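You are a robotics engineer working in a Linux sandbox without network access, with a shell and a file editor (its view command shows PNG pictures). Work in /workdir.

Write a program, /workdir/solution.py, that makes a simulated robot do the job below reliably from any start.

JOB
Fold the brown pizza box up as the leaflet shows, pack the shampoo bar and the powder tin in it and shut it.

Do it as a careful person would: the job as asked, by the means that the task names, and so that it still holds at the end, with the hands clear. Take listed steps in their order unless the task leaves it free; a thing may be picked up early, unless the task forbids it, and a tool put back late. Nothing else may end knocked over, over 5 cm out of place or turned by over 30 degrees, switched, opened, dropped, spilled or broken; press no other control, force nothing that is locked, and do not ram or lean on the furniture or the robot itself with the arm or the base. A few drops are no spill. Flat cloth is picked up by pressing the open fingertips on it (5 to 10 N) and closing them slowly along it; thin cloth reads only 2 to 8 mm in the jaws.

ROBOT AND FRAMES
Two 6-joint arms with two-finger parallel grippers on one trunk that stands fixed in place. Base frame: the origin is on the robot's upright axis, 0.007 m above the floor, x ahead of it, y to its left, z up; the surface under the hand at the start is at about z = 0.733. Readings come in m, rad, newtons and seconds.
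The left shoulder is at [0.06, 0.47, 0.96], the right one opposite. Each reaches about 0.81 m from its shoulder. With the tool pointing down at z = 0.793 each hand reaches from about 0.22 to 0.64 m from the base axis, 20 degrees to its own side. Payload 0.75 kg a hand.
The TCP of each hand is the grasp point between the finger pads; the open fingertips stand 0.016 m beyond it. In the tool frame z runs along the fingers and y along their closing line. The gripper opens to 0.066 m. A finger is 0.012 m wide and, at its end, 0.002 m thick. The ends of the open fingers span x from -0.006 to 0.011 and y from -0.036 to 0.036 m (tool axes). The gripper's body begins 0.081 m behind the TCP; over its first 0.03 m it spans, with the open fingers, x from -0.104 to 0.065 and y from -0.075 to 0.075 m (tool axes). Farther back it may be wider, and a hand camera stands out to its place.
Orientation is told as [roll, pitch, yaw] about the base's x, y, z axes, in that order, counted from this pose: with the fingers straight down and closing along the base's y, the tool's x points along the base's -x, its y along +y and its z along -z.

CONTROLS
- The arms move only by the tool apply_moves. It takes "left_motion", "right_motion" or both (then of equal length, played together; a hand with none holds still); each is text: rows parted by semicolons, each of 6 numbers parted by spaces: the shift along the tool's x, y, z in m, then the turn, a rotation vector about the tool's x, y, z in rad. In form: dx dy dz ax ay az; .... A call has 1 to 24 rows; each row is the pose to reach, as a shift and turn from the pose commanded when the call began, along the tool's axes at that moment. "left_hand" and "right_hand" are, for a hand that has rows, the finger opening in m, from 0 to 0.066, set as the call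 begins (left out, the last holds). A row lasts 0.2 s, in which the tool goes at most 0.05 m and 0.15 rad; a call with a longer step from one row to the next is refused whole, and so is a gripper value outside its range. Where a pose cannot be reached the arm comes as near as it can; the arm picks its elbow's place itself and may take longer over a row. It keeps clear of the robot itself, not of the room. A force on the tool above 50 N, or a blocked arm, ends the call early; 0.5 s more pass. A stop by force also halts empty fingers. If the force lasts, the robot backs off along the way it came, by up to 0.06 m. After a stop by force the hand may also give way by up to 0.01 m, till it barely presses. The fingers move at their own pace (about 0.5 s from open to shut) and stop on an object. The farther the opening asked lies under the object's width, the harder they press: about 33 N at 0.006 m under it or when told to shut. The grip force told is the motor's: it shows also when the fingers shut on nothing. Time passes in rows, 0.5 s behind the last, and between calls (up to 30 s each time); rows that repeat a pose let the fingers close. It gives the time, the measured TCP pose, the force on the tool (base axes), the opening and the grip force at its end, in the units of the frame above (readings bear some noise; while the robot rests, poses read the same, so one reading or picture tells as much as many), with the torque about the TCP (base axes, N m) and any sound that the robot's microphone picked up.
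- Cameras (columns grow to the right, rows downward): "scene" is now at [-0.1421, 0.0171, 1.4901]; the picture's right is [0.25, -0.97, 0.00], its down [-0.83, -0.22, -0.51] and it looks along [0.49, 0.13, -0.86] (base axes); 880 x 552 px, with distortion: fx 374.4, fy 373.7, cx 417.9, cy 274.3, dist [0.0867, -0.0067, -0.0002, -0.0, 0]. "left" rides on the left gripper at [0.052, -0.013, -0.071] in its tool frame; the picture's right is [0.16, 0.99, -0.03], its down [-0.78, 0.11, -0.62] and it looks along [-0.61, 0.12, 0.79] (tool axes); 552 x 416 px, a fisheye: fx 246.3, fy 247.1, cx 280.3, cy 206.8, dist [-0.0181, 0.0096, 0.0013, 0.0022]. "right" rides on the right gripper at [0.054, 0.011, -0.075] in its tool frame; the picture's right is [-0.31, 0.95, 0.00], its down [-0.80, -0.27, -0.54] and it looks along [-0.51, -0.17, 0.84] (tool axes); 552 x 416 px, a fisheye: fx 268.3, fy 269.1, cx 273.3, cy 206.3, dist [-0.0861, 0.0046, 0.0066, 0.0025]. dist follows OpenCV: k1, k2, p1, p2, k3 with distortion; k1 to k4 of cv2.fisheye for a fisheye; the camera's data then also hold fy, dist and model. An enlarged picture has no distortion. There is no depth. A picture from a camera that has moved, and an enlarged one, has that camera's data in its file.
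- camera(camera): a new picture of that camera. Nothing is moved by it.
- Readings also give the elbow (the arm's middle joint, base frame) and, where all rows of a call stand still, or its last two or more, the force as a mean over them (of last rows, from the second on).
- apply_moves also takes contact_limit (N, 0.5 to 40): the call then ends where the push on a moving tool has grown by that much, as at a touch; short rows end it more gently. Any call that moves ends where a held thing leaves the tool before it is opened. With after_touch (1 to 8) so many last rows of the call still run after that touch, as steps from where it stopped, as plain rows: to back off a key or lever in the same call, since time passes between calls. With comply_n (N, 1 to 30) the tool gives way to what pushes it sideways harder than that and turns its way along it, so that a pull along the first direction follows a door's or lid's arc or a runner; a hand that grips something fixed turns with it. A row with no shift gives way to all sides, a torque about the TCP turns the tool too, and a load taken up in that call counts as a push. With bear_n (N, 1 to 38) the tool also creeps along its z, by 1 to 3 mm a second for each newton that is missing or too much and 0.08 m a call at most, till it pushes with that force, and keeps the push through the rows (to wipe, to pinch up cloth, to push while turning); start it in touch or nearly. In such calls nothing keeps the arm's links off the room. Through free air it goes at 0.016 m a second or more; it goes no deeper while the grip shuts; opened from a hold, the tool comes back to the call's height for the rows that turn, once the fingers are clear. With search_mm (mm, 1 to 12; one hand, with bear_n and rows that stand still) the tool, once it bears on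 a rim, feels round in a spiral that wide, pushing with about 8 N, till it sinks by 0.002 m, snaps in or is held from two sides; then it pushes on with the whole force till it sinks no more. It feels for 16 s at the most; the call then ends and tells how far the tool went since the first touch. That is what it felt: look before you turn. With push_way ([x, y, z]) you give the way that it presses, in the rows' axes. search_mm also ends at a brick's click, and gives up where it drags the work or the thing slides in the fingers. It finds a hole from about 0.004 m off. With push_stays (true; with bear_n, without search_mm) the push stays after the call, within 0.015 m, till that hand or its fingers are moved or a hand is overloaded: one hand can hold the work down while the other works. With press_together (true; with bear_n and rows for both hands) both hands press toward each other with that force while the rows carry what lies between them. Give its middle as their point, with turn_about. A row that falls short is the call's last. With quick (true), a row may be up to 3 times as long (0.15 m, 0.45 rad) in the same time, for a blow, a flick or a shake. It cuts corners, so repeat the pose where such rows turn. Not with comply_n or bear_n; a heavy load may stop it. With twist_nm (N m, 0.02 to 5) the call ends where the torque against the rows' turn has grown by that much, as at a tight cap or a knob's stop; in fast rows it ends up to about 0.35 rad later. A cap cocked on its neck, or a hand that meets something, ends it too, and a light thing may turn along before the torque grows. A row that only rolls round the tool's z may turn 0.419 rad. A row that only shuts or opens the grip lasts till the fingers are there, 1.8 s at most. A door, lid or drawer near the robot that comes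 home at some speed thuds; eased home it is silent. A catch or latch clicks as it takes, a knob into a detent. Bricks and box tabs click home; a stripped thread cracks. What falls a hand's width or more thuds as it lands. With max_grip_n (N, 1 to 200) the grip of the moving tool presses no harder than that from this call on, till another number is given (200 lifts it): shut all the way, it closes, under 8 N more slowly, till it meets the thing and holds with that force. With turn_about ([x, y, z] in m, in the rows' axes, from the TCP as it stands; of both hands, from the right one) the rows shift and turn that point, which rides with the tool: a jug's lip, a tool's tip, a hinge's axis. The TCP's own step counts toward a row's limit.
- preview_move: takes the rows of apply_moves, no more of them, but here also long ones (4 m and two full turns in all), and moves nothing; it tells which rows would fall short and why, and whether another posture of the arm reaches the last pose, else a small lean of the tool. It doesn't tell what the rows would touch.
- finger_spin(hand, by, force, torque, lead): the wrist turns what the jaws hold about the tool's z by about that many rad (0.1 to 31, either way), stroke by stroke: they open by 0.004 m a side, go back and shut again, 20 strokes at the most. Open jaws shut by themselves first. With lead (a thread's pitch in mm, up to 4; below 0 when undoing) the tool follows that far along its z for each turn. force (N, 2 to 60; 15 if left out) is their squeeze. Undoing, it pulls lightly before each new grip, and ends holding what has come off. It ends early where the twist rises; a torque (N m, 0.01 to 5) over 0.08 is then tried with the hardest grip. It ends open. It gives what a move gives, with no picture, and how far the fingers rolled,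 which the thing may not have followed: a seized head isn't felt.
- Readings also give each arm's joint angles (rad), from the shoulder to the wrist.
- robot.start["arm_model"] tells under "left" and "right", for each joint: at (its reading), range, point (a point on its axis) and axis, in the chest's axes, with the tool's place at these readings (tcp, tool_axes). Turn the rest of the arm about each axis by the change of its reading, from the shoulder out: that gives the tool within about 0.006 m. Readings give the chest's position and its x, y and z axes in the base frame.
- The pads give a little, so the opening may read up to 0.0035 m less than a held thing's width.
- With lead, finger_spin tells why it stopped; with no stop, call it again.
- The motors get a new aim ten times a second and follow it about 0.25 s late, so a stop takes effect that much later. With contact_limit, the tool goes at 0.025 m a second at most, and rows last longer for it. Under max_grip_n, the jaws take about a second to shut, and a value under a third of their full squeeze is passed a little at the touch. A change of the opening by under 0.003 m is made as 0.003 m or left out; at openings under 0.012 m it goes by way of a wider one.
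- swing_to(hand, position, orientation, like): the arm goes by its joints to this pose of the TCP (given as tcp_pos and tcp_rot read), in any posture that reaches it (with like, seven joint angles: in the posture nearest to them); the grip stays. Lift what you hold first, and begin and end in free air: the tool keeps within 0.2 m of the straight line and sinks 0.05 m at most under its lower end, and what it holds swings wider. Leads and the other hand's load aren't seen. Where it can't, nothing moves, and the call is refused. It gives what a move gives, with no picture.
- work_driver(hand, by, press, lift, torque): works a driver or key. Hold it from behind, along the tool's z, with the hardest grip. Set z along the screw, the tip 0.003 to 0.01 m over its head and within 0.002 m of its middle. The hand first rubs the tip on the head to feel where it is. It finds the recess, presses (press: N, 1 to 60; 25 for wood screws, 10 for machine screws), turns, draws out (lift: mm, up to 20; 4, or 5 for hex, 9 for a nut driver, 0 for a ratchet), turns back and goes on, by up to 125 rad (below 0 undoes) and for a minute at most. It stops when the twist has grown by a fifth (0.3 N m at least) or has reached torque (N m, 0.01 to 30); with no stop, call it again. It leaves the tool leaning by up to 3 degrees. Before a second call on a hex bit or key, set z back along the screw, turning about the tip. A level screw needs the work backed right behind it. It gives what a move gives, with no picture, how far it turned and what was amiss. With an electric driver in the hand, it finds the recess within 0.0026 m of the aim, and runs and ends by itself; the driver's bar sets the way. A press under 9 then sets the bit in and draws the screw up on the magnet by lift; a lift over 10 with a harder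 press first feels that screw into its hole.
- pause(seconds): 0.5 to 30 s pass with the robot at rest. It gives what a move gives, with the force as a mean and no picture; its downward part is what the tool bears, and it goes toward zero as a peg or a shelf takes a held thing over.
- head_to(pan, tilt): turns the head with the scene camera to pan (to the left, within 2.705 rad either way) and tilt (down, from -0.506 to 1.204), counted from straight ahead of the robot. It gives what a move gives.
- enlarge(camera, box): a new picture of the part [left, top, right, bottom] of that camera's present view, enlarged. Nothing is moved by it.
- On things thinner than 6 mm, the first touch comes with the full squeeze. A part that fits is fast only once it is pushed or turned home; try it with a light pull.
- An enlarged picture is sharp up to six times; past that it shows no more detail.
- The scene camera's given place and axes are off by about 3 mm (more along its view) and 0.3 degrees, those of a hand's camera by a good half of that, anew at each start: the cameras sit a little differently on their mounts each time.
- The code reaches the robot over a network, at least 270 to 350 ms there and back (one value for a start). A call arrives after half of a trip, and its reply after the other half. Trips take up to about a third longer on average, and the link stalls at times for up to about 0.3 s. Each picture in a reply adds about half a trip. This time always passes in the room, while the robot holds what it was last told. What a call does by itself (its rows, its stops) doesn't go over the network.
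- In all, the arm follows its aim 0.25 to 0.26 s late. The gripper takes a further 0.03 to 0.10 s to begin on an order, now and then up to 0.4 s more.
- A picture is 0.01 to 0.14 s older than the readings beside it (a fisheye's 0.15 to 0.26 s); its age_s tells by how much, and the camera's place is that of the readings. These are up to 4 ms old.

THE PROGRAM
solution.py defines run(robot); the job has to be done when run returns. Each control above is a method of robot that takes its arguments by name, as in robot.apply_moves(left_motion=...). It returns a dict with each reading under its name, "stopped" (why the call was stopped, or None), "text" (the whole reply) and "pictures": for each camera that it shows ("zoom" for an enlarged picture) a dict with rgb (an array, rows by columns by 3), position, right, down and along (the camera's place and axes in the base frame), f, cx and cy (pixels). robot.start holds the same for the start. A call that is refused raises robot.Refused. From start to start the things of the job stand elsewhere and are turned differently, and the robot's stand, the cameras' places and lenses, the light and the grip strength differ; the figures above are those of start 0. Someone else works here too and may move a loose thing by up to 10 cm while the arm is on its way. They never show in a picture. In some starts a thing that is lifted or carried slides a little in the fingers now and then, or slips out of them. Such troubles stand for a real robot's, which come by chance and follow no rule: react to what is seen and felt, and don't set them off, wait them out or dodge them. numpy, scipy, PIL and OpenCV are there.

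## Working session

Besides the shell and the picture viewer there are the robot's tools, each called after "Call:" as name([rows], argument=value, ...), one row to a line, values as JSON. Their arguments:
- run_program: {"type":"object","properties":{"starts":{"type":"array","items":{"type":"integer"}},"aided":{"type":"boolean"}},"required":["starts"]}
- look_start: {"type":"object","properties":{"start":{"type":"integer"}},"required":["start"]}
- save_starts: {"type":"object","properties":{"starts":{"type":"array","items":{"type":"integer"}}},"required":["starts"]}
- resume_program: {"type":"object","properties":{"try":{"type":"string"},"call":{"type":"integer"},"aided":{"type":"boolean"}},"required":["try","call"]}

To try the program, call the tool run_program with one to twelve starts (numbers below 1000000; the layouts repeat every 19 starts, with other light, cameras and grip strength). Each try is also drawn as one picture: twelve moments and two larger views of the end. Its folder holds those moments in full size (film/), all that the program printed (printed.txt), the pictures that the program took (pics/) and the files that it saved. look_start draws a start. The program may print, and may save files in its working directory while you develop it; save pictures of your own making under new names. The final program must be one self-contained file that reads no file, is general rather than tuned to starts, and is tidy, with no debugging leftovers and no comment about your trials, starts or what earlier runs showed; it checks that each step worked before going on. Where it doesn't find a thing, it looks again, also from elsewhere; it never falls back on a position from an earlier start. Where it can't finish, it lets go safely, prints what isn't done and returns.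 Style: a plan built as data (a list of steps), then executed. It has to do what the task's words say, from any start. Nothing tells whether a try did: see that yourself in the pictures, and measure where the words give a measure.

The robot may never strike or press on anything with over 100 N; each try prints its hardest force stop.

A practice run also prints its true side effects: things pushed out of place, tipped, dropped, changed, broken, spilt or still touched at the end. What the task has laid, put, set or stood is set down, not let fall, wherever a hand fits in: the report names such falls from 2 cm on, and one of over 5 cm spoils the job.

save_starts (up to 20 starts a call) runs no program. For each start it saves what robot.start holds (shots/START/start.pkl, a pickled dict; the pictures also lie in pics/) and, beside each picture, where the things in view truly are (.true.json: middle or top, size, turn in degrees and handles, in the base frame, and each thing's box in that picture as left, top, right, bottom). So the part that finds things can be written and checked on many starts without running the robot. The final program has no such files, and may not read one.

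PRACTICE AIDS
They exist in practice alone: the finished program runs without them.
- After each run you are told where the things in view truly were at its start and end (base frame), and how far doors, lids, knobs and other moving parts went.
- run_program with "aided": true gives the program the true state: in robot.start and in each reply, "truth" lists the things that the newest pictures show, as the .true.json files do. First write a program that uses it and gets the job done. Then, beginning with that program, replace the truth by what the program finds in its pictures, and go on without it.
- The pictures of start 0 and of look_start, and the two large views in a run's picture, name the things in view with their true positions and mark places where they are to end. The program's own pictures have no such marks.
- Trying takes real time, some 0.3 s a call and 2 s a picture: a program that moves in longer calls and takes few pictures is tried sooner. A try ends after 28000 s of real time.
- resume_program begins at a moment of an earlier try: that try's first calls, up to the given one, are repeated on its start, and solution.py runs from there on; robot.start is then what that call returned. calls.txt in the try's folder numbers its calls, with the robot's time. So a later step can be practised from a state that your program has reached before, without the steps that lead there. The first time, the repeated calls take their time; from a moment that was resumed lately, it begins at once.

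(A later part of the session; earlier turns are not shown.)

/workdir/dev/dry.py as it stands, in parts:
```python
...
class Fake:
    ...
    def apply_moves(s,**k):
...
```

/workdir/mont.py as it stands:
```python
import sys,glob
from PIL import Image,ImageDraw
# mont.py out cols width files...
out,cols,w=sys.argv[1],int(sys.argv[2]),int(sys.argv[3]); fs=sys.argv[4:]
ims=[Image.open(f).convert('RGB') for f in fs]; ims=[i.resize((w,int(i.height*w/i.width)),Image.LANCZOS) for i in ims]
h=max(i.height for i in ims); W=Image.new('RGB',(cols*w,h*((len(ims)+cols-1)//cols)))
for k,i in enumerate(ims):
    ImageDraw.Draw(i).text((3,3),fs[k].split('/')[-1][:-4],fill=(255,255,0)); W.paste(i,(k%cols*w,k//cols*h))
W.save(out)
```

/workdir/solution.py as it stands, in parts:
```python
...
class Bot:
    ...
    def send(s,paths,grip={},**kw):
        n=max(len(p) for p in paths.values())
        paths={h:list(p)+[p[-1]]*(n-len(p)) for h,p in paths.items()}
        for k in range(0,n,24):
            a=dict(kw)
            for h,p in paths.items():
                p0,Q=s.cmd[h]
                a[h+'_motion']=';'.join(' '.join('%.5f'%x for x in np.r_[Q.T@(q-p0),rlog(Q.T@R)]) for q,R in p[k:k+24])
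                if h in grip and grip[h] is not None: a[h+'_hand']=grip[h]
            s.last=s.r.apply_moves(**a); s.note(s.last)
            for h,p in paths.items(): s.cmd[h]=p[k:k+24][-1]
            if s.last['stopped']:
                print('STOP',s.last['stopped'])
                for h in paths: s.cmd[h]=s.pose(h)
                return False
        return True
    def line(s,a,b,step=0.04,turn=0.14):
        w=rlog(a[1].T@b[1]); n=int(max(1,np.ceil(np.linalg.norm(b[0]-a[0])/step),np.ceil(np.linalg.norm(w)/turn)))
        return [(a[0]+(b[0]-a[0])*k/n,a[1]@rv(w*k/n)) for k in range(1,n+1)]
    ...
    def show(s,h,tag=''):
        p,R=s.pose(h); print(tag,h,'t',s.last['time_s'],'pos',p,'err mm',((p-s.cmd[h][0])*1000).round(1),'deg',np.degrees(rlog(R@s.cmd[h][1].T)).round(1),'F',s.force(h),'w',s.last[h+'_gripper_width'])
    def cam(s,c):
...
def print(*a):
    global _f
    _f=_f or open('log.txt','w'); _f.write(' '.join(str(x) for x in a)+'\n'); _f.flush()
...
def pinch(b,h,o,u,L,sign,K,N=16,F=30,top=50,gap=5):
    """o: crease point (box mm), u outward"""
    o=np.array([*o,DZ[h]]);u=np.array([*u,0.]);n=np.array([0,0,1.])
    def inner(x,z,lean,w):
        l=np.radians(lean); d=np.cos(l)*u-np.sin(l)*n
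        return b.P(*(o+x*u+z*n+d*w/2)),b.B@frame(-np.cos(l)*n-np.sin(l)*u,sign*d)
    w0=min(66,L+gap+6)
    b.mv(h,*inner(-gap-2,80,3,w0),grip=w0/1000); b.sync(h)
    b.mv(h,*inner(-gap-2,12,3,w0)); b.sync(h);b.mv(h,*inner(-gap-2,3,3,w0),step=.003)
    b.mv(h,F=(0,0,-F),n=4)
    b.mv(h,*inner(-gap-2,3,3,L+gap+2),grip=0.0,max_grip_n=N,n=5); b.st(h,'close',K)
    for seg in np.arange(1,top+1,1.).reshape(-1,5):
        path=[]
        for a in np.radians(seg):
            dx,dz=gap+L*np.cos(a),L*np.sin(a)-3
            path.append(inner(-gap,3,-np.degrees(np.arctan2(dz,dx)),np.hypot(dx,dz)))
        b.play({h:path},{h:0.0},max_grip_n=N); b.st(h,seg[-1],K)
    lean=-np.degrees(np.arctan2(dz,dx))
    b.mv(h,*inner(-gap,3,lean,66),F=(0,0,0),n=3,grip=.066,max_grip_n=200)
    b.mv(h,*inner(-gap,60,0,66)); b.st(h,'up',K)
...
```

View /workdir/v/a.jpg

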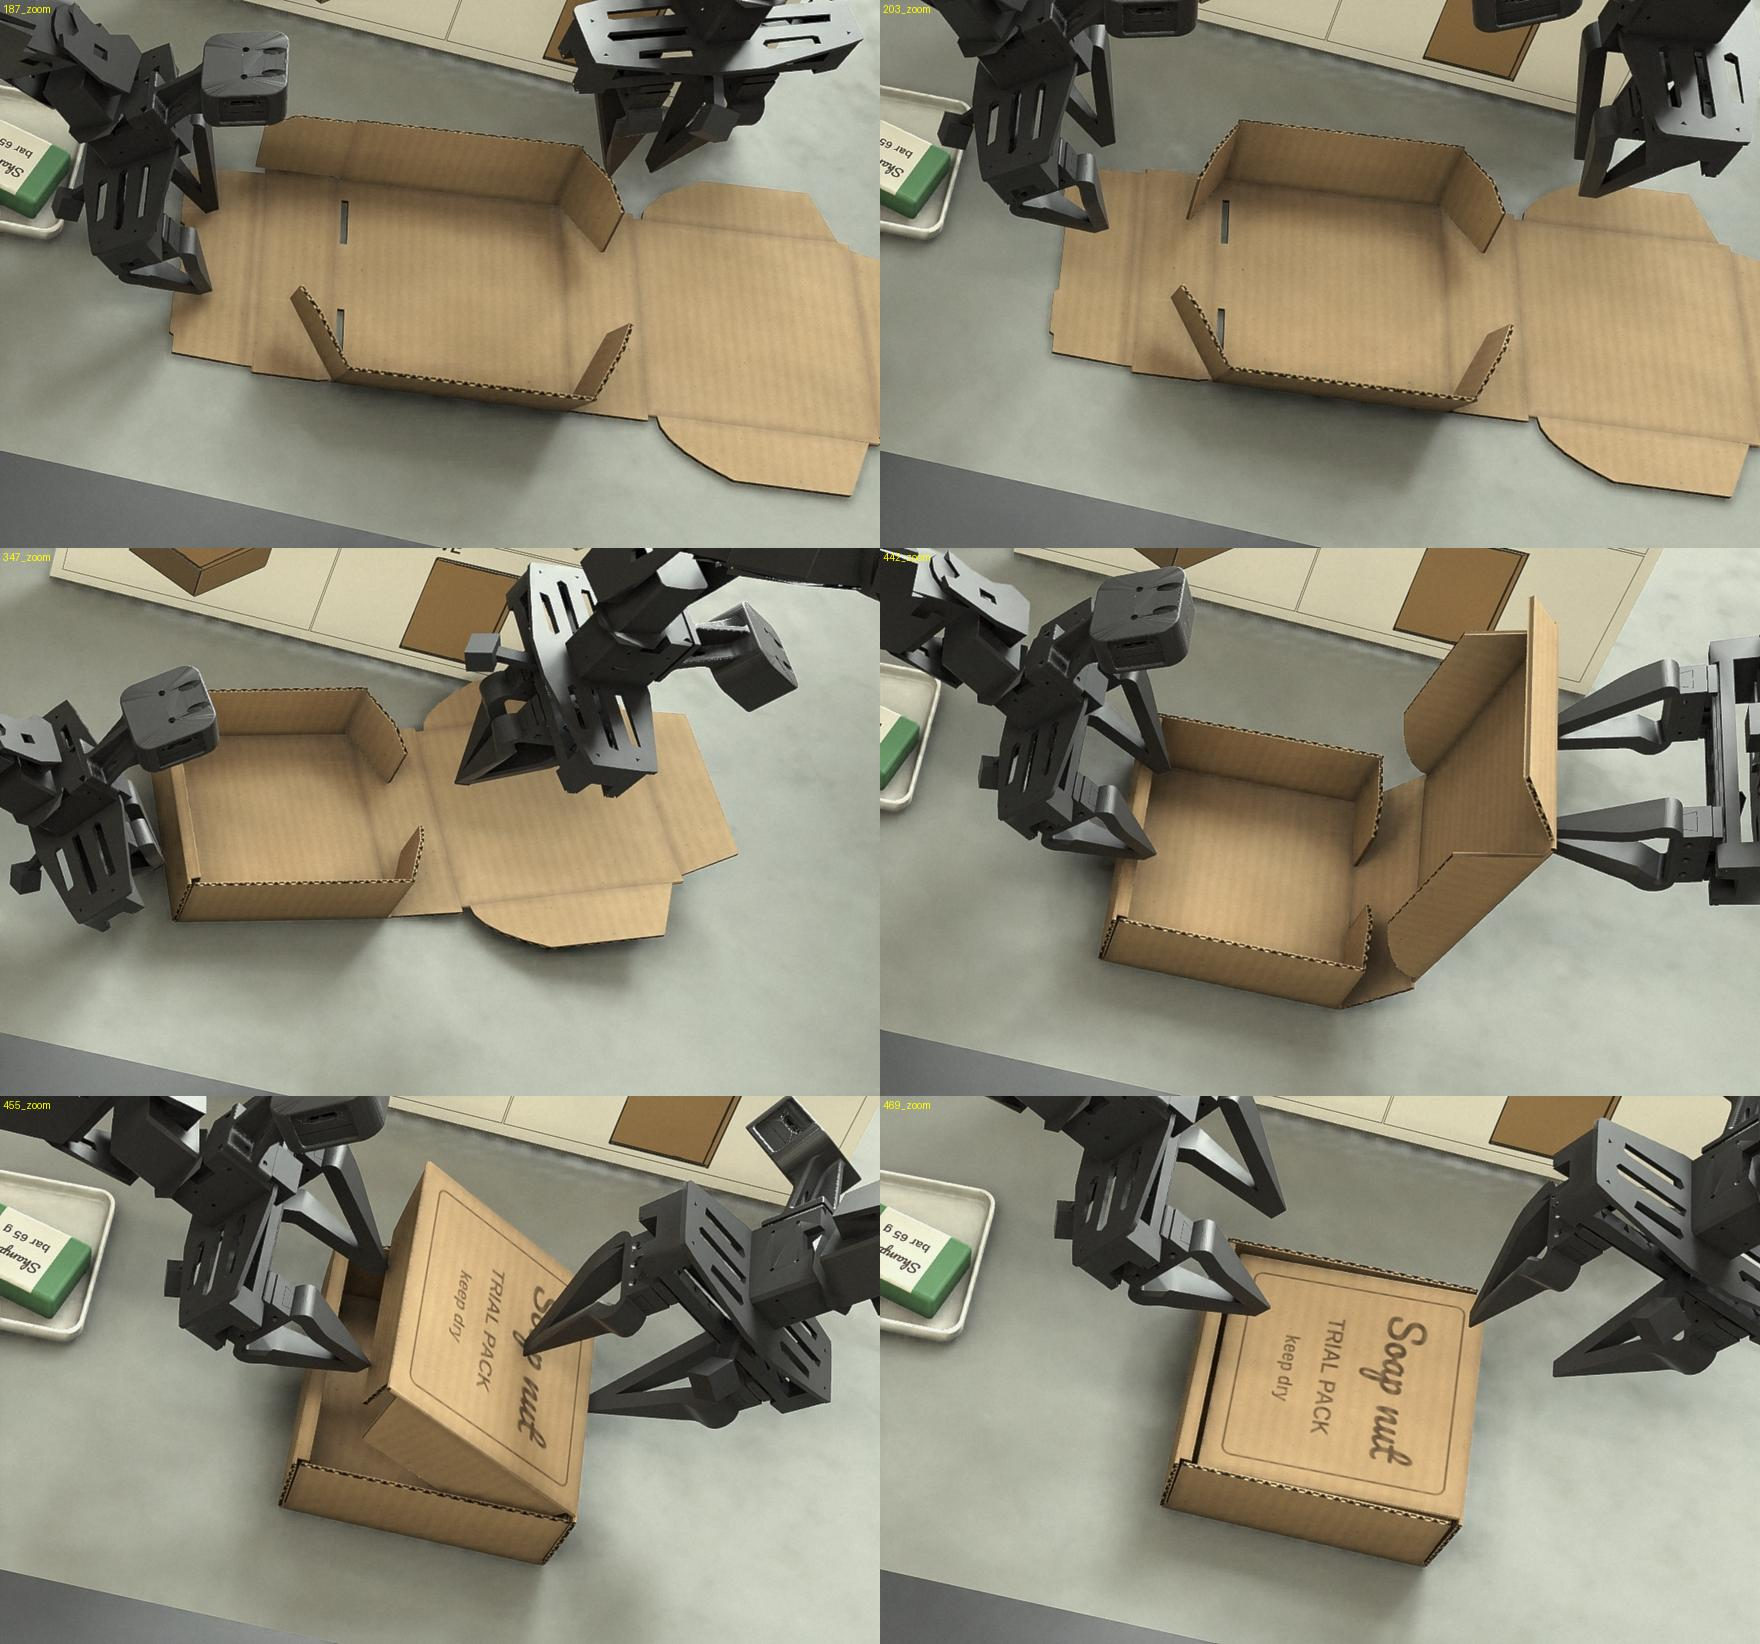

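```bash
cd /workdir && grep -h STOP runs/*/log.txt runs/*/printed.txt 2>/dev/null | cut -c1-220 | sort | uniq -c | sort -rn | head -8; grep -h "^\['" runs/*/log.txt | cut -c1-260 | sed 's/[0-9.]\+/N/g' | sort | uniq -c | sort -rn | head -12; grep -h heard runs/*/log.txt | head -3 | cut -c1-250; cat runs/041_start4/pics/442_zoom.json; grep -l FLIP dev/e*.py
```

```text
      2 STOP stopped in row 4 (right hand): the held thing left the tool; the commanded pose is now the measured one
      2 STOP stopped in row 3 (right hand): the held thing left the tool; the commanded pose is now the measured one
      1 STOP stopped in row 2 (right hand): the force on the tool passed its limit at 50 N (the readings are from after the stop); the commanded pose is now the measured one
      1 STOP stopped in row 17 (right hand): the force on the tool passed its limit at 50 N (the readings are from after the stop); the commanded pose is now the measured one
      1 STOP stopped in row 1 (right hand): the force on the tool changed by as much as was asked; the commanded pose now lies on the row's line, as far along as the tool got
     57 ['stops so far: N, the hardest at N N']
      4 ['stopped in row N (right hand): the held thing left the tool; the commanded pose is now the measured one']
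      2 ['stops so far: N, the hardest at N N', 'stopped in row N (right hand): the force on the tool passed its limit at N N (the readings are from after the stop); the commanded pose is now the measured one']
      2 ['heard: click, click']
      1 ['the right wrist leant on something, up to N N']
      1 ['right hand out of reach, approached as far as the arm can: row N (row N: the arm would meet the other arm; short by N m and N rad)', 'the right wrist leant on something, up to N N']
['heard: click, click']
['heard: click, click']
{'stopped': None, 'time_s': 626.7, 'head pan, tilt': [0.239, 1.129], 'heard': 'click, click', 'stops so far': '1, the hardest at 50 N'}
{"position": [-0.148, 0.0145, 1.4843], "right": [0.236, -0.9717, 0.0001], "down": [-0.8783, -0.2134, -0.4278], "along": [0.4157, 0.1009, -0.9039], "f": 1318.2, "cx": -56.1, "cy": 529.3, "age_s": 0.041}dev/e25.py
```

```bash
mkdir -p /workdir/src && cd /workdir && cat > src/10_geometry.py <<'E'
"""Folds the pizza box, packs the shampoo bar and the powder tin in it and shuts it.

Lengths are in mm, forces in N and angles in degrees; only the arms' joint angles are in rad.
A pose is a 4 x 4 matrix. The job is the list PLAN at the end, which run() works through.
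"""
import itertools
import re
from collections import namedtuple

import cv2
import numpy as np
from scipy.ndimage import map_coordinates
from scipy.optimize import least_squares
from scipy.spatial.transform import Rotation


class Trouble(Exception):
    """The step in hand cannot go on as planned."""


# ------------------------------------------------------------------------------------ geometry

X, Y, Z = np.eye(3)


def sin(angle):
    return np.sin(np.radians(angle))


def cos(angle):
    return np.cos(np.radians(angle))


def unit(vector):
    return vector / np.maximum(np.linalg.norm(vector, axis=-1, keepdims=True), 1e-9)


def heading(vector):
    return np.degrees(np.arctan2(vector[1], vector[0]))


def turn(vector):
    """The rotation matrix of a rotation vector."""
    return cv2.Rodrigues(np.radians(np.asarray(vector, float)))[0]


def turn_of(axes):
    """The rotation vector of a rotation matrix or a pose."""
    return Rotation.from_matrix(axes[:3, :3]).as_rotvec(degrees=True)


def pose(point=(0, 0, 0), axes=np.eye(3)):
    result = np.eye(4)
    result[:3, :3], result[:3, 3] = axes, point
    return result


def inverse(place):
    return pose(-place[:3, :3].T @ place[:3, 3], place[:3, :3].T)


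def carry(place, points):
    """Points given in a pose's own axes, in the axes that the pose is given in."""
    return np.asarray(points, float) @ place[:3, :3].T + place[:3, 3]


def swung(point, vector):
    """The motion that turns things about a point."""
    return pose(point, turn(vector)) @ pose(-np.asarray(point, float))


def shifted(place, by):
    return pose(by) @ place


def nudge(numbers):
    """The pose of three shifts and a rotation vector."""
    return pose(numbers[:3], turn(numbers[3:6]))


def difference(start, end):
    """The shift and rotation vector from one pose to another, in the axes of the first."""
    change = inverse(start) @ end
    return np.r_[change[:3, 3], turn_of(change)]


def subdivided(paths, stride, swivel, least=1):
    """Paths of equal length, cut into steps that are short enough in all of them."""
    result = [[] for _ in paths]
    for index in range(len(paths[0]) - 1):
        changes = np.array([difference(path[index], path[index + 1]) for path in paths])
        sizes = np.linalg.norm(changes.reshape(-1, 2, 3), axis=2) / (stride, swivel)
        count = max(least, int(np.ceil(sizes.max())))
        for rows, path, change in zip(result, paths, changes):
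            rows += [path[index] @ nudge(change * k / count) for k in range(1, count + 1)]
    return result


def upright(toward_x, toward_y, spin):
    """Axes of a hand whose body leans toward +x and +y; at spin 0 it closes along y."""
    return turn(-toward_y * X) @ turn(toward_x * Y) @ turn(spin * Z) @ np.diag([-1., 1, -1])


def leaning(azimuth, lean, spin=0):
    """Axes of a hand whose body leans toward an azimuth; at spin 0 its camera is underneath."""
    return turn(azimuth * Z) @ upright(lean, 0, spin + 180)


def pointing(along, closing):
    """Axes of a hand from the way of its fingers and their closing line."""
    along = unit(np.asarray(along, float))
    closing = unit(closing - along * np.dot(closing, along))
    return np.stack([np.cross(closing, along), closing, along], axis=1)


E
cat > src/20_robot.py <<'E'
# --------------------------------------------------------------------------------------- robot

UPPER_ARM, FOREARM, ELBOW_SKEW = 305.85, 300.0, 0.196
TCP_TO_TIP = pose((3, 0, 16))
WRIST_TO_TIP = np.array([3, 0, 215.7])
JOINT_LOW = np.array([-3.05, -1.81, 0.035, -3.05, -1.83, -3.05])
JOINT_HIGH = np.array([3.05, 1.22, 3.1, 3.05, 2.19, 3.05])
JOINT_LAG = np.array([5.4, 12.5, 6.5, 2, 1.3, 6]) / 1000
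JOINT_SAG = np.array([0, 9, -4, 0, 6, 0]) / 1000
JOINT_STIFFNESS = np.array([43, 265, 227, 78, 37, 10.4]) * 1000
WIDE_OPEN, FULL_SQUEEZE = 66, 200
ROWS_PER_CALL, ROW_STRIDE, ROW_SWIVEL = 24, 46, 8.2
HAND_BLOCKS = (((-36, -78, -128), (30, 78, -97)),
               ((35, -26, -104), (63, 26, -76)),
               ((-107, -22, -166), (-43, 22, -121)),
               ((-36, -40, -216), (30, 40, -128)))
NO_PUSH = np.zeros(3)

Stroke = namedtuple('Stroke', 'arm path push', defaults=[None])


def hand_parts(opening):
    """Corners of the two fingers and of the hand's blocks, in the fingertips' axes."""
    sections = ((0, 5.5, 3), (-53, 24, 24), (-97, 28, 27))
    fingers = [[(x, side * (opening / 2 + y), z) for z, half, thick in sections
                for x in (-half, half) for y in (0, thick)] for side in (1, -1)]
    blocks = [list(itertools.product(*zip(*block))) for block in HAND_BLOCKS]
    return [np.array(part, float) for part in fingers + blocks]


class Arm:
    """One arm. Its poses are those of the point between the fingertips."""

    def __init__(self, link, name):
        self.link, self.name = link, name
        self.sense = 1 if name == 'right' else -1
        self.shoulder = np.array([60, -470 * self.sense, 960.])
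        self.offsets, self.mount = np.zeros(6), np.eye(4)
        self.lead, self.trim, self.push = np.zeros(6), -JOINT_SAG, NO_PUSH
        self.command = self.aim = self.reading
        self.wanted = self.joints_for(self.aim)

    def told(self, key):
        return np.array(self.link.reply[f'{self.name}_{key}'], float)

    @property
    def reading(self):
        axes = Rotation.from_euler('xyz', self.told('tcp_rot')).as_matrix() @ upright(0, 0, 0)
        return pose(self.told('tcp_pos') * 1000, axes) @ TCP_TO_TIP

    @property
    def tip(self):
        """Where the fingertips truly are."""
        return self.pose_at(self.joints_for(self.reading) + self.offsets)

    @property
    def opening(self):
        return float(self.told('gripper_width')) * 1000

    def chain(self, joints):
        """Each joint's axis and a point on it, and the pose of the fingertips."""
        angles = np.degrees(joints + (0, ELBOW_SKEW, -ELBOW_SKEW, 0, 0, 0))
        ways = (self.sense * Z, Y, Y, self.sense * Z, Y, self.sense * Z)
        axes, point, lines = np.eye(3), self.shoulder, []
        for angle, way, length in zip(angles, ways, (0, UPPER_ARM, FOREARM, 0, 0, 0)):
            lines.append((axes @ way, point))
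            axes = axes @ turn(angle * way)
            point = point + length * axes[:, 2]
        return np.array(lines), pose(point + axes @ WRIST_TO_TIP, axes)

    def pose_at(self, joints):
        return self.chain(joints)[1]

    def stretch(self, place):
        """How far a pose takes the wrist from the shoulder."""
        return np.linalg.norm(carry(place, -WRIST_TO_TIP) - self.shoulder)

    def joints_for(self, place):
        wrist = carry(place, -WRIST_TO_TIP) - self.shoulder
        straightness = (wrist @ wrist - UPPER_ARM ** 2 - FOREARM ** 2) / (2 * UPPER_ARM * FOREARM)
        bend = np.arccos(np.clip(straightness, -1, 1))
        waist = np.arctan2(wrist[1], wrist[0])
        upper = (np.arctan2(np.hypot(*wrist[:2]), wrist[2])
                 - np.arctan2(FOREARM * np.sin(bend), UPPER_ARM + FOREARM * np.cos(bend)))
        hand = (turn(np.degrees(waist) * Z) @ turn(np.degrees(upper + bend) * Y)).T @ place[:3, :3]
        return np.array([self.sense * waist, upper - ELBOW_SKEW, bend + ELBOW_SKEW,
                         self.sense * np.arctan2(hand[1, 2], hand[0, 2]),
                         np.arccos(np.clip(hand[2, 2], -1, 1)),
                         self.sense * np.arctan2(hand[2, 1], -hand[2, 0])])

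    def leeway(self, place):
        """Least angle (rad) by which a pose stays off the joints' ends and a straight arm."""
        joints = self.joints_for(place)
        return min(*(joints - JOINT_LOW), *(JOINT_HIGH - joints),
                   joints[2] - ELBOW_SKEW - 0.1, joints[4] - 0.05)

    def orders_for(self, path, push):
        """What to command so that the soft joints follow a path and end pushing as asked."""
        push = self.push if push is None else np.asarray(push, float)
        orders = []
        for place, force in zip(path, np.linspace(self.push, push, len(path) + 1)[1:]):
            joints = self.joints_for(place)
            lines = self.chain(joints)[0]
            joints += np.cross(lines[:, 0], place[:3, 3] - lines[:, 1]) @ force / JOINT_STIFFNESS
            self.lead = np.clip(self.lead + 4 * (joints - self.wanted), -JOINT_LAG, JOINT_LAG)
            self.wanted = joints
            orders.append(self.pose_at(joints - self.offsets + self.trim + self.lead))
        self.aim, self.push = path[-1], push
        return orders

    def move(self, *path, push=None, grip=None, squeeze=FULL_SQUEEZE, **pace):
        """Goes through the poses in straight lines; with none it stays and works the grip."""
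        options = {} if grip is None else {f'{self.name}_hand': min(grip, WIDE_OPEN) / 1000,
                                           'max_grip_n': squeeze}
        self.link.play(Stroke(self, path or [self.aim], push), options=options, **pace)

    def travel(self, *path, grip=None):
        """Goes through free air, rolling the hand the way round that its wrist allows."""
        route = []
        for start, end in zip((self.aim, *path), path):
            rolls = self.joints_for(start)[5], self.joints_for(end)[5]
            tilt = unit(np.cross(start[:3, 2], end[:3, 2])) * np.degrees(
                np.arccos(np.clip(start[:3, 2] @ end[:3, 2], -1, 1)))
            way = end[:3, 3] - start[:3, 3]
            count = 1 + int(max(np.linalg.norm(way) / 35, np.linalg.norm(tilt) / 5,
                                abs(rolls[1] - rolls[0]) / 0.11))
            for share in np.arange(1, count) / count:
                joints = self.joints_for(pose(start[:3, 3] + share * way,
                                              turn(share * tilt) @ start[:3, :3]))
                joints[5] = np.interp(share, (0, 1), rolls)
                joints[1:3] += np.array([-0.5, 1]) * max(0, 0.35 - joints[2])
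                route.append(self.pose_at(joints))
            route.append(end)
        self.move(*route, push=NO_PUSH, grip=grip, stride=42, swivel=7.8)

    def settle(self):
        """Comes at the present aim with every joint from a known side and learns what is amiss."""
        aim = self.aim
        aside = self.pose_at(self.joints_for(aim) - 2.5 * JOINT_LAG * (1, 1, -1, 1, 1, 1))
        self.move(aside, aside, aim, aim, aim)
        self.trim = self.trim + np.clip(self.wanted - self.joints_for(self.tip), -0.03, 0.03)

    def hop(self, target, level, grip=None):
        """Rises to a height, crosses over and comes down to a pose in free air."""
        above = [shifted(place, (level - place[2, 3]) * Z)
                 for place in (self.aim, target) if place[2, 3] < level - 1]
        self.travel(*above, target, grip=grip)
        self.settle()

    def park(self):
        rest = pose((300, -500 * self.sense, 1020), upright(0, 0, 0))
        if not np.allclose(self.aim, rest):
            self.travel(rest)


class Link:
    """The robot's controls: both arms, moved alone or together, and the cameras."""

    def __init__(self, robot):
        self.robot, self.reply = robot, robot.start
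        self.left, self.right = Arm(self, 'left'), Arm(self, 'right')
        self.clicks = 0

    def call(self, control, **arguments):
        try:
            reply = getattr(self.robot, control)(**arguments)
        except self.robot.Refused as refusal:
            raise Trouble(f'{control} was refused: {refusal}') from refusal
        self.reply = {**self.reply, **reply}
        self.clicks += str(reply.get('heard')).count('click')
        return reply

    def play(self, *strokes, options=None, stride=30, swivel=5.7, rows=1):
        """Plays the strokes together, with at least so many rows from one pose to the next."""
        arms = [stroke.arm for stroke in strokes]
        paths = subdivided([[stroke.arm.aim, *stroke.path] for stroke in strokes],
                           stride, swivel, rows)
        for arm, path in zip(arms, paths):
            if max(map(arm.stretch, path)) > UPPER_ARM + FOREARM + 1:
                raise Trouble(f'the work is out of reach of the {arm.name} hand')
        orders = [stroke.arm.orders_for(path, stroke.push) for stroke, path in zip(strokes, paths)]
        while orders[0]:
            orders = subdivided([[arm.command, *rest] for arm, rest in zip(arms, orders)],
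                                ROW_STRIDE, ROW_SWIVEL)
            done = self.send(arms, [rest[:ROWS_PER_CALL] for rest in orders], options or {})
            orders = [rest[done:] for rest in orders]

    def send(self, arms, orders, options):
        """One call of apply_moves. Returns how many of its rows were done."""
        scale = np.repeat([0.001, np.radians(1)], 3)
        motions = {f'{arm.name}_motion': '; '.join(
            ' '.join(f'{number:.6f}' for number in difference(arm.command, row) * scale)
            for row in rows) for arm, rows in zip(arms, orders)}
        stopped = self.call('apply_moves', **motions, **options)['stopped']
        for arm, rows in zip(arms, orders):
            arm.command = arm.reading if stopped else rows[-1]
        if not stopped:
            return len(orders[0])
        row = re.search(r'row (\d+)', stopped)
        if row and 'left the tool' in stopped:
            return int(row[1]) - 1
        for arm in arms:
            arm.aim, arm.push = arm.tip, NO_PUSH
        raise Trouble(stopped)


E
cat > dev/t1.py <<'E'
import pickle,time
def run(robot):
    t0=time.time(); L=Link(robot); out={}
    r=L.call('head_to',pan=0,tilt=.95); print(r.keys(), list(r.get('pictures',{})))
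    for a in (L.left,L.right): a.park()
    r=L.call('camera',camera='scene'); m=out['scene']=r['pictures']['scene']; T={t['name']:t for t in r['truth']}; out['T']=T; print(r.keys())
    def zoom(P,half):
        D=np.array(P)-m['position']; z=D@m['along']; u=m['f']*(D@m['right'])/z+m['cx']; v=m['fy']*(D@m['down'])/z+m['cy']; hv=half*552/880
        return L.call('enlarge',camera='scene',box=[int(u-half),int(v-hv),int(u+half),int(v+hv)])['pictures']['zoom']
    out['wide']=zoom([.4,-.12,.74],230)
    b=T['brown pizza box']; c=np.array(b['centre'])+turn((b['yaw']-180)*Z)@[0,-.06,0]
    out['box']=zoom(c,120); out['tray']=zoom(T['goods tray']['centre'],73)
    for a in (L.left,L.right):
        e=difference(a.aim,a.tip); a.settle(); print(a.name,e.round(1),(a.trim*1000).round(1))
    pickle.dump(out,open('survey.pkl','wb')); print(t0,time.time())
E
cat src/10_geometry.py src/20_robot.py dev/t1.py > solution.py
```

```text
(no output)
```

Call:
run_program(starts=[0,1,8], aided=true)

```text
start 0: the program crashed; ended at 9 s after 6 calls; force stops 0; side effects: none; picture: runs/043_start0/film.png
truly, at the start (base frame, m): brown pizza box middle [0.433, -0.114, 0.735], turned 138.0 degrees; shampoo bar middle [0.553, 0.135, 0.748], turned -179.0 degrees; brown pizza box inside top [0.432, -0.115, 0.736], turned 138.0 degrees; powder tin middle [0.465, 0.15, 0.747], turned 108.0 degrees; brown pizza box back wall middle [0.366, -0.189, 0.735], turned to -0.0 degrees (shut 90.0, open 0.0); brown pizza box lid middle [0.303, -0.261, 0.735], turned to 0.0 degrees (shut 90.0, open 0.0); brown pizza box left back ear middle [0.445, -0.258, 0.735], turned to 0.0 degrees (shut 90.0, open 0.0); brown pizza box right front ear middle [0.422, 0.033, 0.735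], turned to -0.0 degrees (shut 90.0, open 0.0); brown pizza box right back ear middle [0.287, -0.119, 0.735], turned to 0.0 degrees (shut 90.0, open 0.0); brown pizza box left lid wing middle [0.372, -0.326, 0.735], turned to 0.0 degrees (shut 90.0, open 0.0); brown pizza box right lid wing middle [0.229, -0.2, 0.735], turned to 0.0 degrees (shut 90.0, open 0.0); brown pizza box right side middle [0.354, -0.043, 0.735], turned to -0.0 degrees (shut 90.0, open 0.0); brown pizza box left side middle [0.512, -0.184, 0.735], turned to -0.0 degrees (shut 90.0, open 0.0); brown pizza box lid flap middle [0.242, -0.329, 0.735], turned to 0.0 degrees (shut 90.0, open 0.0); goods tray middle [0.517, 0.164, 0.739], turned 79.0 degrees; brown pizza box front wall middle [0.5, -0.038, 0.735], turned to -0.0 degrees (shut 90.0, open 0.0)
truly, at the end (base frame, m): brown pizza box middle [0.433, -0.114, 0.735], turned 138.0 degrees; shampoo bar middle [0.553, 0.135, 0.748], turned -179.0 degrees; brown pizza box inside top [0.432, -0.115, 0.736], turned 138.0 degrees; powder tin middle [0.465, 0.15, 0.747], turned 108.0 degrees; brown pizza box lid flap middle [0.242, -0.329, 0.735], turned to 0.0 degrees (shut 90.0, open 0.0); brown pizza box left lid wing middle [0.372, -0.326, 0.735], turned to 0.0 degrees (shut 90.0, open 0.0); brown pizza box lid middle [0.303, -0.261, 0.735], turned to 0.0 degrees (shut 90.0, open 0.0); brown pizza box left back ear middle [0.445, -0.258, 0.735], turned to 0.0 degrees (shut 90.0, open 0.0); brown pizza box right lid wing middle [0.229, -0.2, 0.735], turned to 0.0 degrees (shut 90.0, open 0.0); brown pizza box back wall middle [0.366, -0.189, 0.735], turned to -0.0 degrees (shut 90.0, open 0.0)
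truly, parts that move: brown pizza box back wall turns from 90 (shut) to 0 (open) degrees: -0 at the start, -0 to -0 on the way, -0 at the end; brown pizza box lid turns from 90 (shut) to 0 (open) degrees: 0 at the start, 0 to 0 on the way, 0 at the end; brown pizza box left back ear turns from 90 (shut) to 0 (open) degrees: 0 at the start, 0 to 0 on the way, 0 at the end; brown pizza box right front ear turns from 90 (shut) to 0 (open) degrees: -0 at the start, -0 to -0 on the way, -0 at the end; brown pizza box right back ear turns from 90 (shut) to 0 (open) degrees: 0 at the start, 0 to 0 on the way, 0 at the end; brown pizza box left lid wing turns from 90 (shut) to 0 (open) degrees: 0 at the start, 0 to 0 on the way, 0 at the end; brown pizza box right lid wing turns from 90 (shut) to 0 (open) degrees: 0 at the start, 0 to 0 on the way, 0 at the end; brown pizza box right side turns from 90 (shut) to 0 (open) degrees: -0 at the start, -0 to -0 on the way, -0 at the end
dict_keys(['stopped', 'text', 'time_s', 'left_tcp_pos', 'left_tcp_rot', 'left_contact_force', 'left_moment', 'left_gripper_width', 'left_gripper_force', 'left_joint angles', 'left_elbow', 'right_tcp_pos', 'right_tcp_rot', 'right_contact_force', 'right_moment', 'right_gripper_width', 'right_gripper_force', 'right_joint angles', 'right_elbow', 'chest position', 'chest axes', 'head pan, tilt', 'truth', 'pictures']) []
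dict_keys(['stopped', 'text', 'taken', 'truth', 'pictures'])
Traceback (most recent call last):
  File "solution.py", line 333, in run
    out['box']=zoom(c,120); out['tray']=zoom(T['goods tray']['centre'],73)
                                             ~^^^^^^^^^^^^^^
KeyError: 'goods tray'

start 1: the program crashed; ended at 7 s after 6 calls; force stops 0; side effects: none; picture: runs/043_start1/film.png
truly, at the start (base frame, m): brown pizza box middle [0.339, -0.315, 0.747], turned 152.0 degrees; shampoo bar middle [0.501, -0.033, 0.759], turned 137.0 degrees; brown pizza box inside top [0.338, -0.317, 0.749], turned 152.0 degrees; powder tin middle [0.408, -0.048, 0.759], turned 92.0 degrees; leaflet middle [0.646, -0.35, 0.879], turned -111.0 degrees; brown pizza box left side middle [0.433, -0.364, 0.747], turned to -0.0 degrees (shut 90.0, open 0.0); brown pizza box left back ear middle [0.386, -0.453, 0.747], turned to 0.0 degrees (shut 90.0, open 0.0); brown pizza box left front ear middle [0.48, -0.273, 0.747], turned to -0.0 degrees (shut 90.0, open 0.0); brown pizza box back wall middle [0.292, -0.404, 0.747], turned to -0.0 degrees (shut 90.0, open 0.0); brown pizza box front wall middle [0.386, -0.226, 0.747], turned to -0.0 degrees (shut 90.0, open 0.0); brown pizza box left lid wing middle [0.331, -0.536, 0.747], turned to 0.0 degrees (shut 90.0, open 0.0); brown pizza box wall top middle [0.399, -0.202, 0.747], turned to -0.0 degrees (shut 90.0, open 0.0); brown pizza box inner wall middle [0.411, -0.178, 0.747], turned to 0.0 degrees (shut 90.0, open 0.0); brown pizza box lid middle [0.248, -0.489, 0.747], turned to 0.0 degrees (shut 90.0, open 0.0); brown pizza box right side middle [0.246, -0.266, 0.747], turned to -0.0 degrees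 (shut 90.0, open 0.0); brown pizza box right back ear middle [0.199, -0.355, 0.747], turned to 0.0 degrees (shut 90.0, open 0.0)
truly, at the end (base frame, m): brown pizza box middle [0.339, -0.315, 0.747], turned 152.0 degrees; shampoo bar middle [0.501, -0.033, 0.759], turned 137.0 degrees; brown pizza box inside top [0.338, -0.317, 0.749], turned 152.0 degrees; powder tin middle [0.408, -0.048, 0.759], turned 92.0 degrees; brown pizza box left lid wing middle [0.331, -0.536, 0.747], turned to 0.0 degrees (shut 90.0, open 0.0); brown pizza box lid middle [0.248, -0.489, 0.747], turned to 0.0 degrees (shut 90.0, open 0.0); brown pizza box left back ear middle [0.386, -0.453, 0.747], turned to 0.0 degrees (shut 90.0, open 0.0); brown pizza box back wall middle [0.292, -0.404, 0.747], turned to -0.0 degrees (shut 90.0, open 0.0); brown pizza box lid flap middle [0.206, -0.569, 0.747], turned to 0.0 degrees (shut 90.0, open 0.0); brown pizza box right lid wing middle [0.162, -0.447, 0.747], turned to 0.0 degrees (shut 90.0, open 0.0); brown pizza box right back ear middle [0.199, -0.355, 0.747], turned to 0.0 degrees (shut 90.0, open 0.0); brown pizza box left side middle [0.433, -0.364, 0.747], turned to -0.0 degrees (shut 90.0, open 0.0); brown pizza box right side middle [0.246, -0.266, 0.747], turned to -0.0 degrees (shut 90.0, open 0.0); brown pizza box front wall middle [0.386, -0.226, 0.747], turned to -0.0 degrees (shut 90.0, open 0.0); brown pizza box left front ear middle [0.48, -0.273, 0.747], turned to -0.0 degrees (shut 90.0, open 0.0); leaflet middle [0.646, -0.35, 0.879], turned -111.0 degrees
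truly, parts that move: brown pizza box left side turns from 90 (shut) to 0 (open) degrees: -0 at the start, -0 to -0 on the way, -0 at the end; brown pizza box left back ear turns from 90 (shut) to 0 (open) degrees: 0 at the start, 0 to 0 on the way, 0 at the end; brown pizza box left front ear turns from 90 (shut) to 0 (open) degrees: -0 at the start, -0 to -0 on the way, -0 at the end; brown pizza box back wall turns from 90 (shut) to 0 (open) degrees: -0 at the start, -0 to -0 on the way, -0 at the end; brown pizza box front wall turns from 90 (shut) to 0 (open) degrees: -0 at the start, -0 to -0 on the way, -0 at the end; brown pizza box left lid wing turns from 90 (shut) to 0 (open) degrees: 0 at the start, 0 to 0 on the way, 0 at the end; brown pizza box wall top turns from 90 (shut) to 0 (open) degrees: -0 at the start, -0 to -0 on the way, -0 at the end; brown pizza box inner wall turns from 90 (shut) to 0 (open) degrees: 0 at the start, 0 to 0 on the way, 0 at the end
dict_keys(['stopped', 'text', 'time_s', 'left_tcp_pos', 'left_tcp_rot', 'left_contact_force', 'left_moment', 'left_gripper_width', 'left_gripper_force', 'left_joint angles', 'left_elbow', 'right_tcp_pos', 'right_tcp_rot', 'right_contact_force', 'right_moment', 'right_gripper_width', 'right_gripper_force', 'right_joint angles', 'right_elbow', 'chest position', 'chest axes', 'head pan, tilt', 'truth', 'pictures']) []
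dict_keys(['stopped', 'text', 'taken', 'truth', 'pictures'])
Traceback (most recent call last):
  File "solution.py", line 333, in run
    out['box']=zoom(c,120); out['tray']=zoom(T['goods tray']['centre'],73)
                                             ~^^^^^^^^^^^^^^
KeyError: 'goods tray'

start 8: the program crashed; ended at 10 s after 6 calls; force stops 0; side effects: none; picture: runs/043_start8/film.png
truly, at the start (base frame, m): brown pizza box middle [0.43, -0.122, 0.743], turned -145.0 degrees; shampoo bar middle [0.397, 0.113, 0.755], turned -121.0 degrees; brown pizza box inside top [0.431, -0.124, 0.744], turned -145.0 degrees; powder tin middle [0.334, 0.134, 0.756], turned -135.0 degrees; brown pizza box right side middle [0.343, -0.182, 0.743], turned to 0.0 degrees (shut 90.0, open 0.0); brown pizza box right back ear middle [0.4, -0.264, 0.743], turned to 0.0 degrees (shut 90.0, open 0.0); goods tray middle [0.376, 0.123, 0.747], turned 89.0 degrees; brown pizza box back wall middle [0.487, -0.205, 0.743], turned to -0.0 degrees (shut 90.0, open 0.0); brown pizza box right front ear middle [0.285, -0.098, 0.743], turned to -0.0 degrees (shut 90.0, open 0.0); brown pizza box inner wall middle [0.342, 0.006, 0.743], turned to -0.0 degrees (shut 90.0, open 0.0); brown pizza box front wall middle [0.373, -0.039, 0.743], turned to -0.0 degrees (shut 90.0, open 0.0); brown pizza box wall top middle [0.357, -0.017, 0.743], turned to -0.0 degrees (shut 90.0, open 0.0); brown pizza box right lid wing middle [0.465, -0.34, 0.743], turned to 0.0 degrees (shut 90.0, open 0.0); brown pizza box left front ear middle [0.459, 0.022, 0.743], turned to 0.0 degrees (shut 90.0, open 0.0); brown pizza box lid middle [0.541, -0.284, 0.743], turned to 0.0 degrees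 (shut 90.0, open 0.0); brown pizza box left side middle [0.517, -0.062, 0.743], turned to 0.0 degrees (shut 90.0, open 0.0)
truly, at the end (base frame, m): brown pizza box middle [0.43, -0.122, 0.743], turned -145.0 degrees; shampoo bar middle [0.397, 0.113, 0.755], turned -121.0 degrees; brown pizza box inside top [0.431, -0.124, 0.744], turned -145.0 degrees; powder tin middle [0.334, 0.134, 0.756], turned -135.0 degrees; checked towel middle [0.399, 0.451, 0.768], its own corners [[0.342, 0.397, 0.746], [0.433, 0.359, 0.755], [0.458, 0.583, 0.775], [0.364, 0.387, 0.809]], 18% lying open; laundry tub middle [0.396, 0.422, 0.783], turned -58.0 degrees; brown pizza box right lid wing middle [0.465, -0.34, 0.743], turned to 0.0 degrees (shut 90.0, open 0.0); brown pizza box right back ear middle [0.4, -0.264, 0.743], turned to 0.0 degrees (shut 90.0, open 0.0); brown pizza box right side middle [0.343, -0.182, 0.743], turned to 0.0 degrees (shut 90.0, open 0.0); brown pizza box lid middle [0.541, -0.284, 0.743], turned to 0.0 degrees (shut 90.0, open 0.0); brown pizza box lid flap middle [0.593, -0.359, 0.743], turned to 0.0 degrees (shut 90.0, open 0.0)
truly, parts that move: brown pizza box right side turns from 90 (shut) to 0 (open) degrees: 0 at the start, 0 to 0 on the way, 0 at the end; brown pizza box right back ear turns from 90 (shut) to 0 (open) degrees: 0 at the start, 0 to 0 on the way, 0 at the end; brown pizza box back wall turns from 90 (shut) to 0 (open) degrees: -0 at the start, -0 to -0 on the way, -0 at the end; brown pizza box right front ear turns from 90 (shut) to 0 (open) degrees: -0 at the start, -0 to -0 on the way, -0 at the end; brown pizza box inner wall turns from 90 (shut) to 0 (open) degrees: -0 at the start, -0 to -0 on the way, -0 at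 the end; brown pizza box front wall turns from 90 (shut) to 0 (open) degrees: -0 at the start, -0 to -0 on the way, -0 at the end; brown pizza box wall top turns from 90 (shut) to 0 (open) degrees: -0 at the start, -0 to -0 on the way, -0 at the end; brown pizza box right lid wing turns from 90 (shut) to 0 (open) degrees: 0 at the start, 0 to 0 on the way, 0 at the end
dict_keys(['stopped', 'text', 'time_s', 'left_tcp_pos', 'left_tcp_rot', 'left_contact_force', 'left_moment', 'left_gripper_width', 'left_gripper_force', 'left_joint angles', 'left_elbow', 'right_tcp_pos', 'right_tcp_rot', 'right_contact_force', 'right_moment', 'right_gripper_width', 'right_gripper_force', 'right_joint angles', 'right_elbow', 'chest position', 'chest axes', 'head pan, tilt', 'truth', 'pictures']) []
dict_keys(['stopped', 'text', 'taken', 'truth', 'pictures'])
Traceback (most recent call last):
  File "solution.py", line 333, in run
    out['box']=zoom(c,120); out['tray']=zoom(T['goods tray']['centre'],73)
                                             ~^^^^^^^^^^^^^^
KeyError: 'goods tray'
```

```bash
cd /workdir && ls runs/043_start1/pics && python mont.py v/a.jpg 3 620 $(for s in 0 1 8; do ls runs/043_start$s/pics/*.png | grep -v /000_; done)
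```

```text
000_left.json
000_left.png
000_right.json
000_right.png
000_scene.json
000_scene.png
005_scene.json
005_scene.png
006_zoom.json
006_zoom.png
007_zoom.json
007_zoom.png
```

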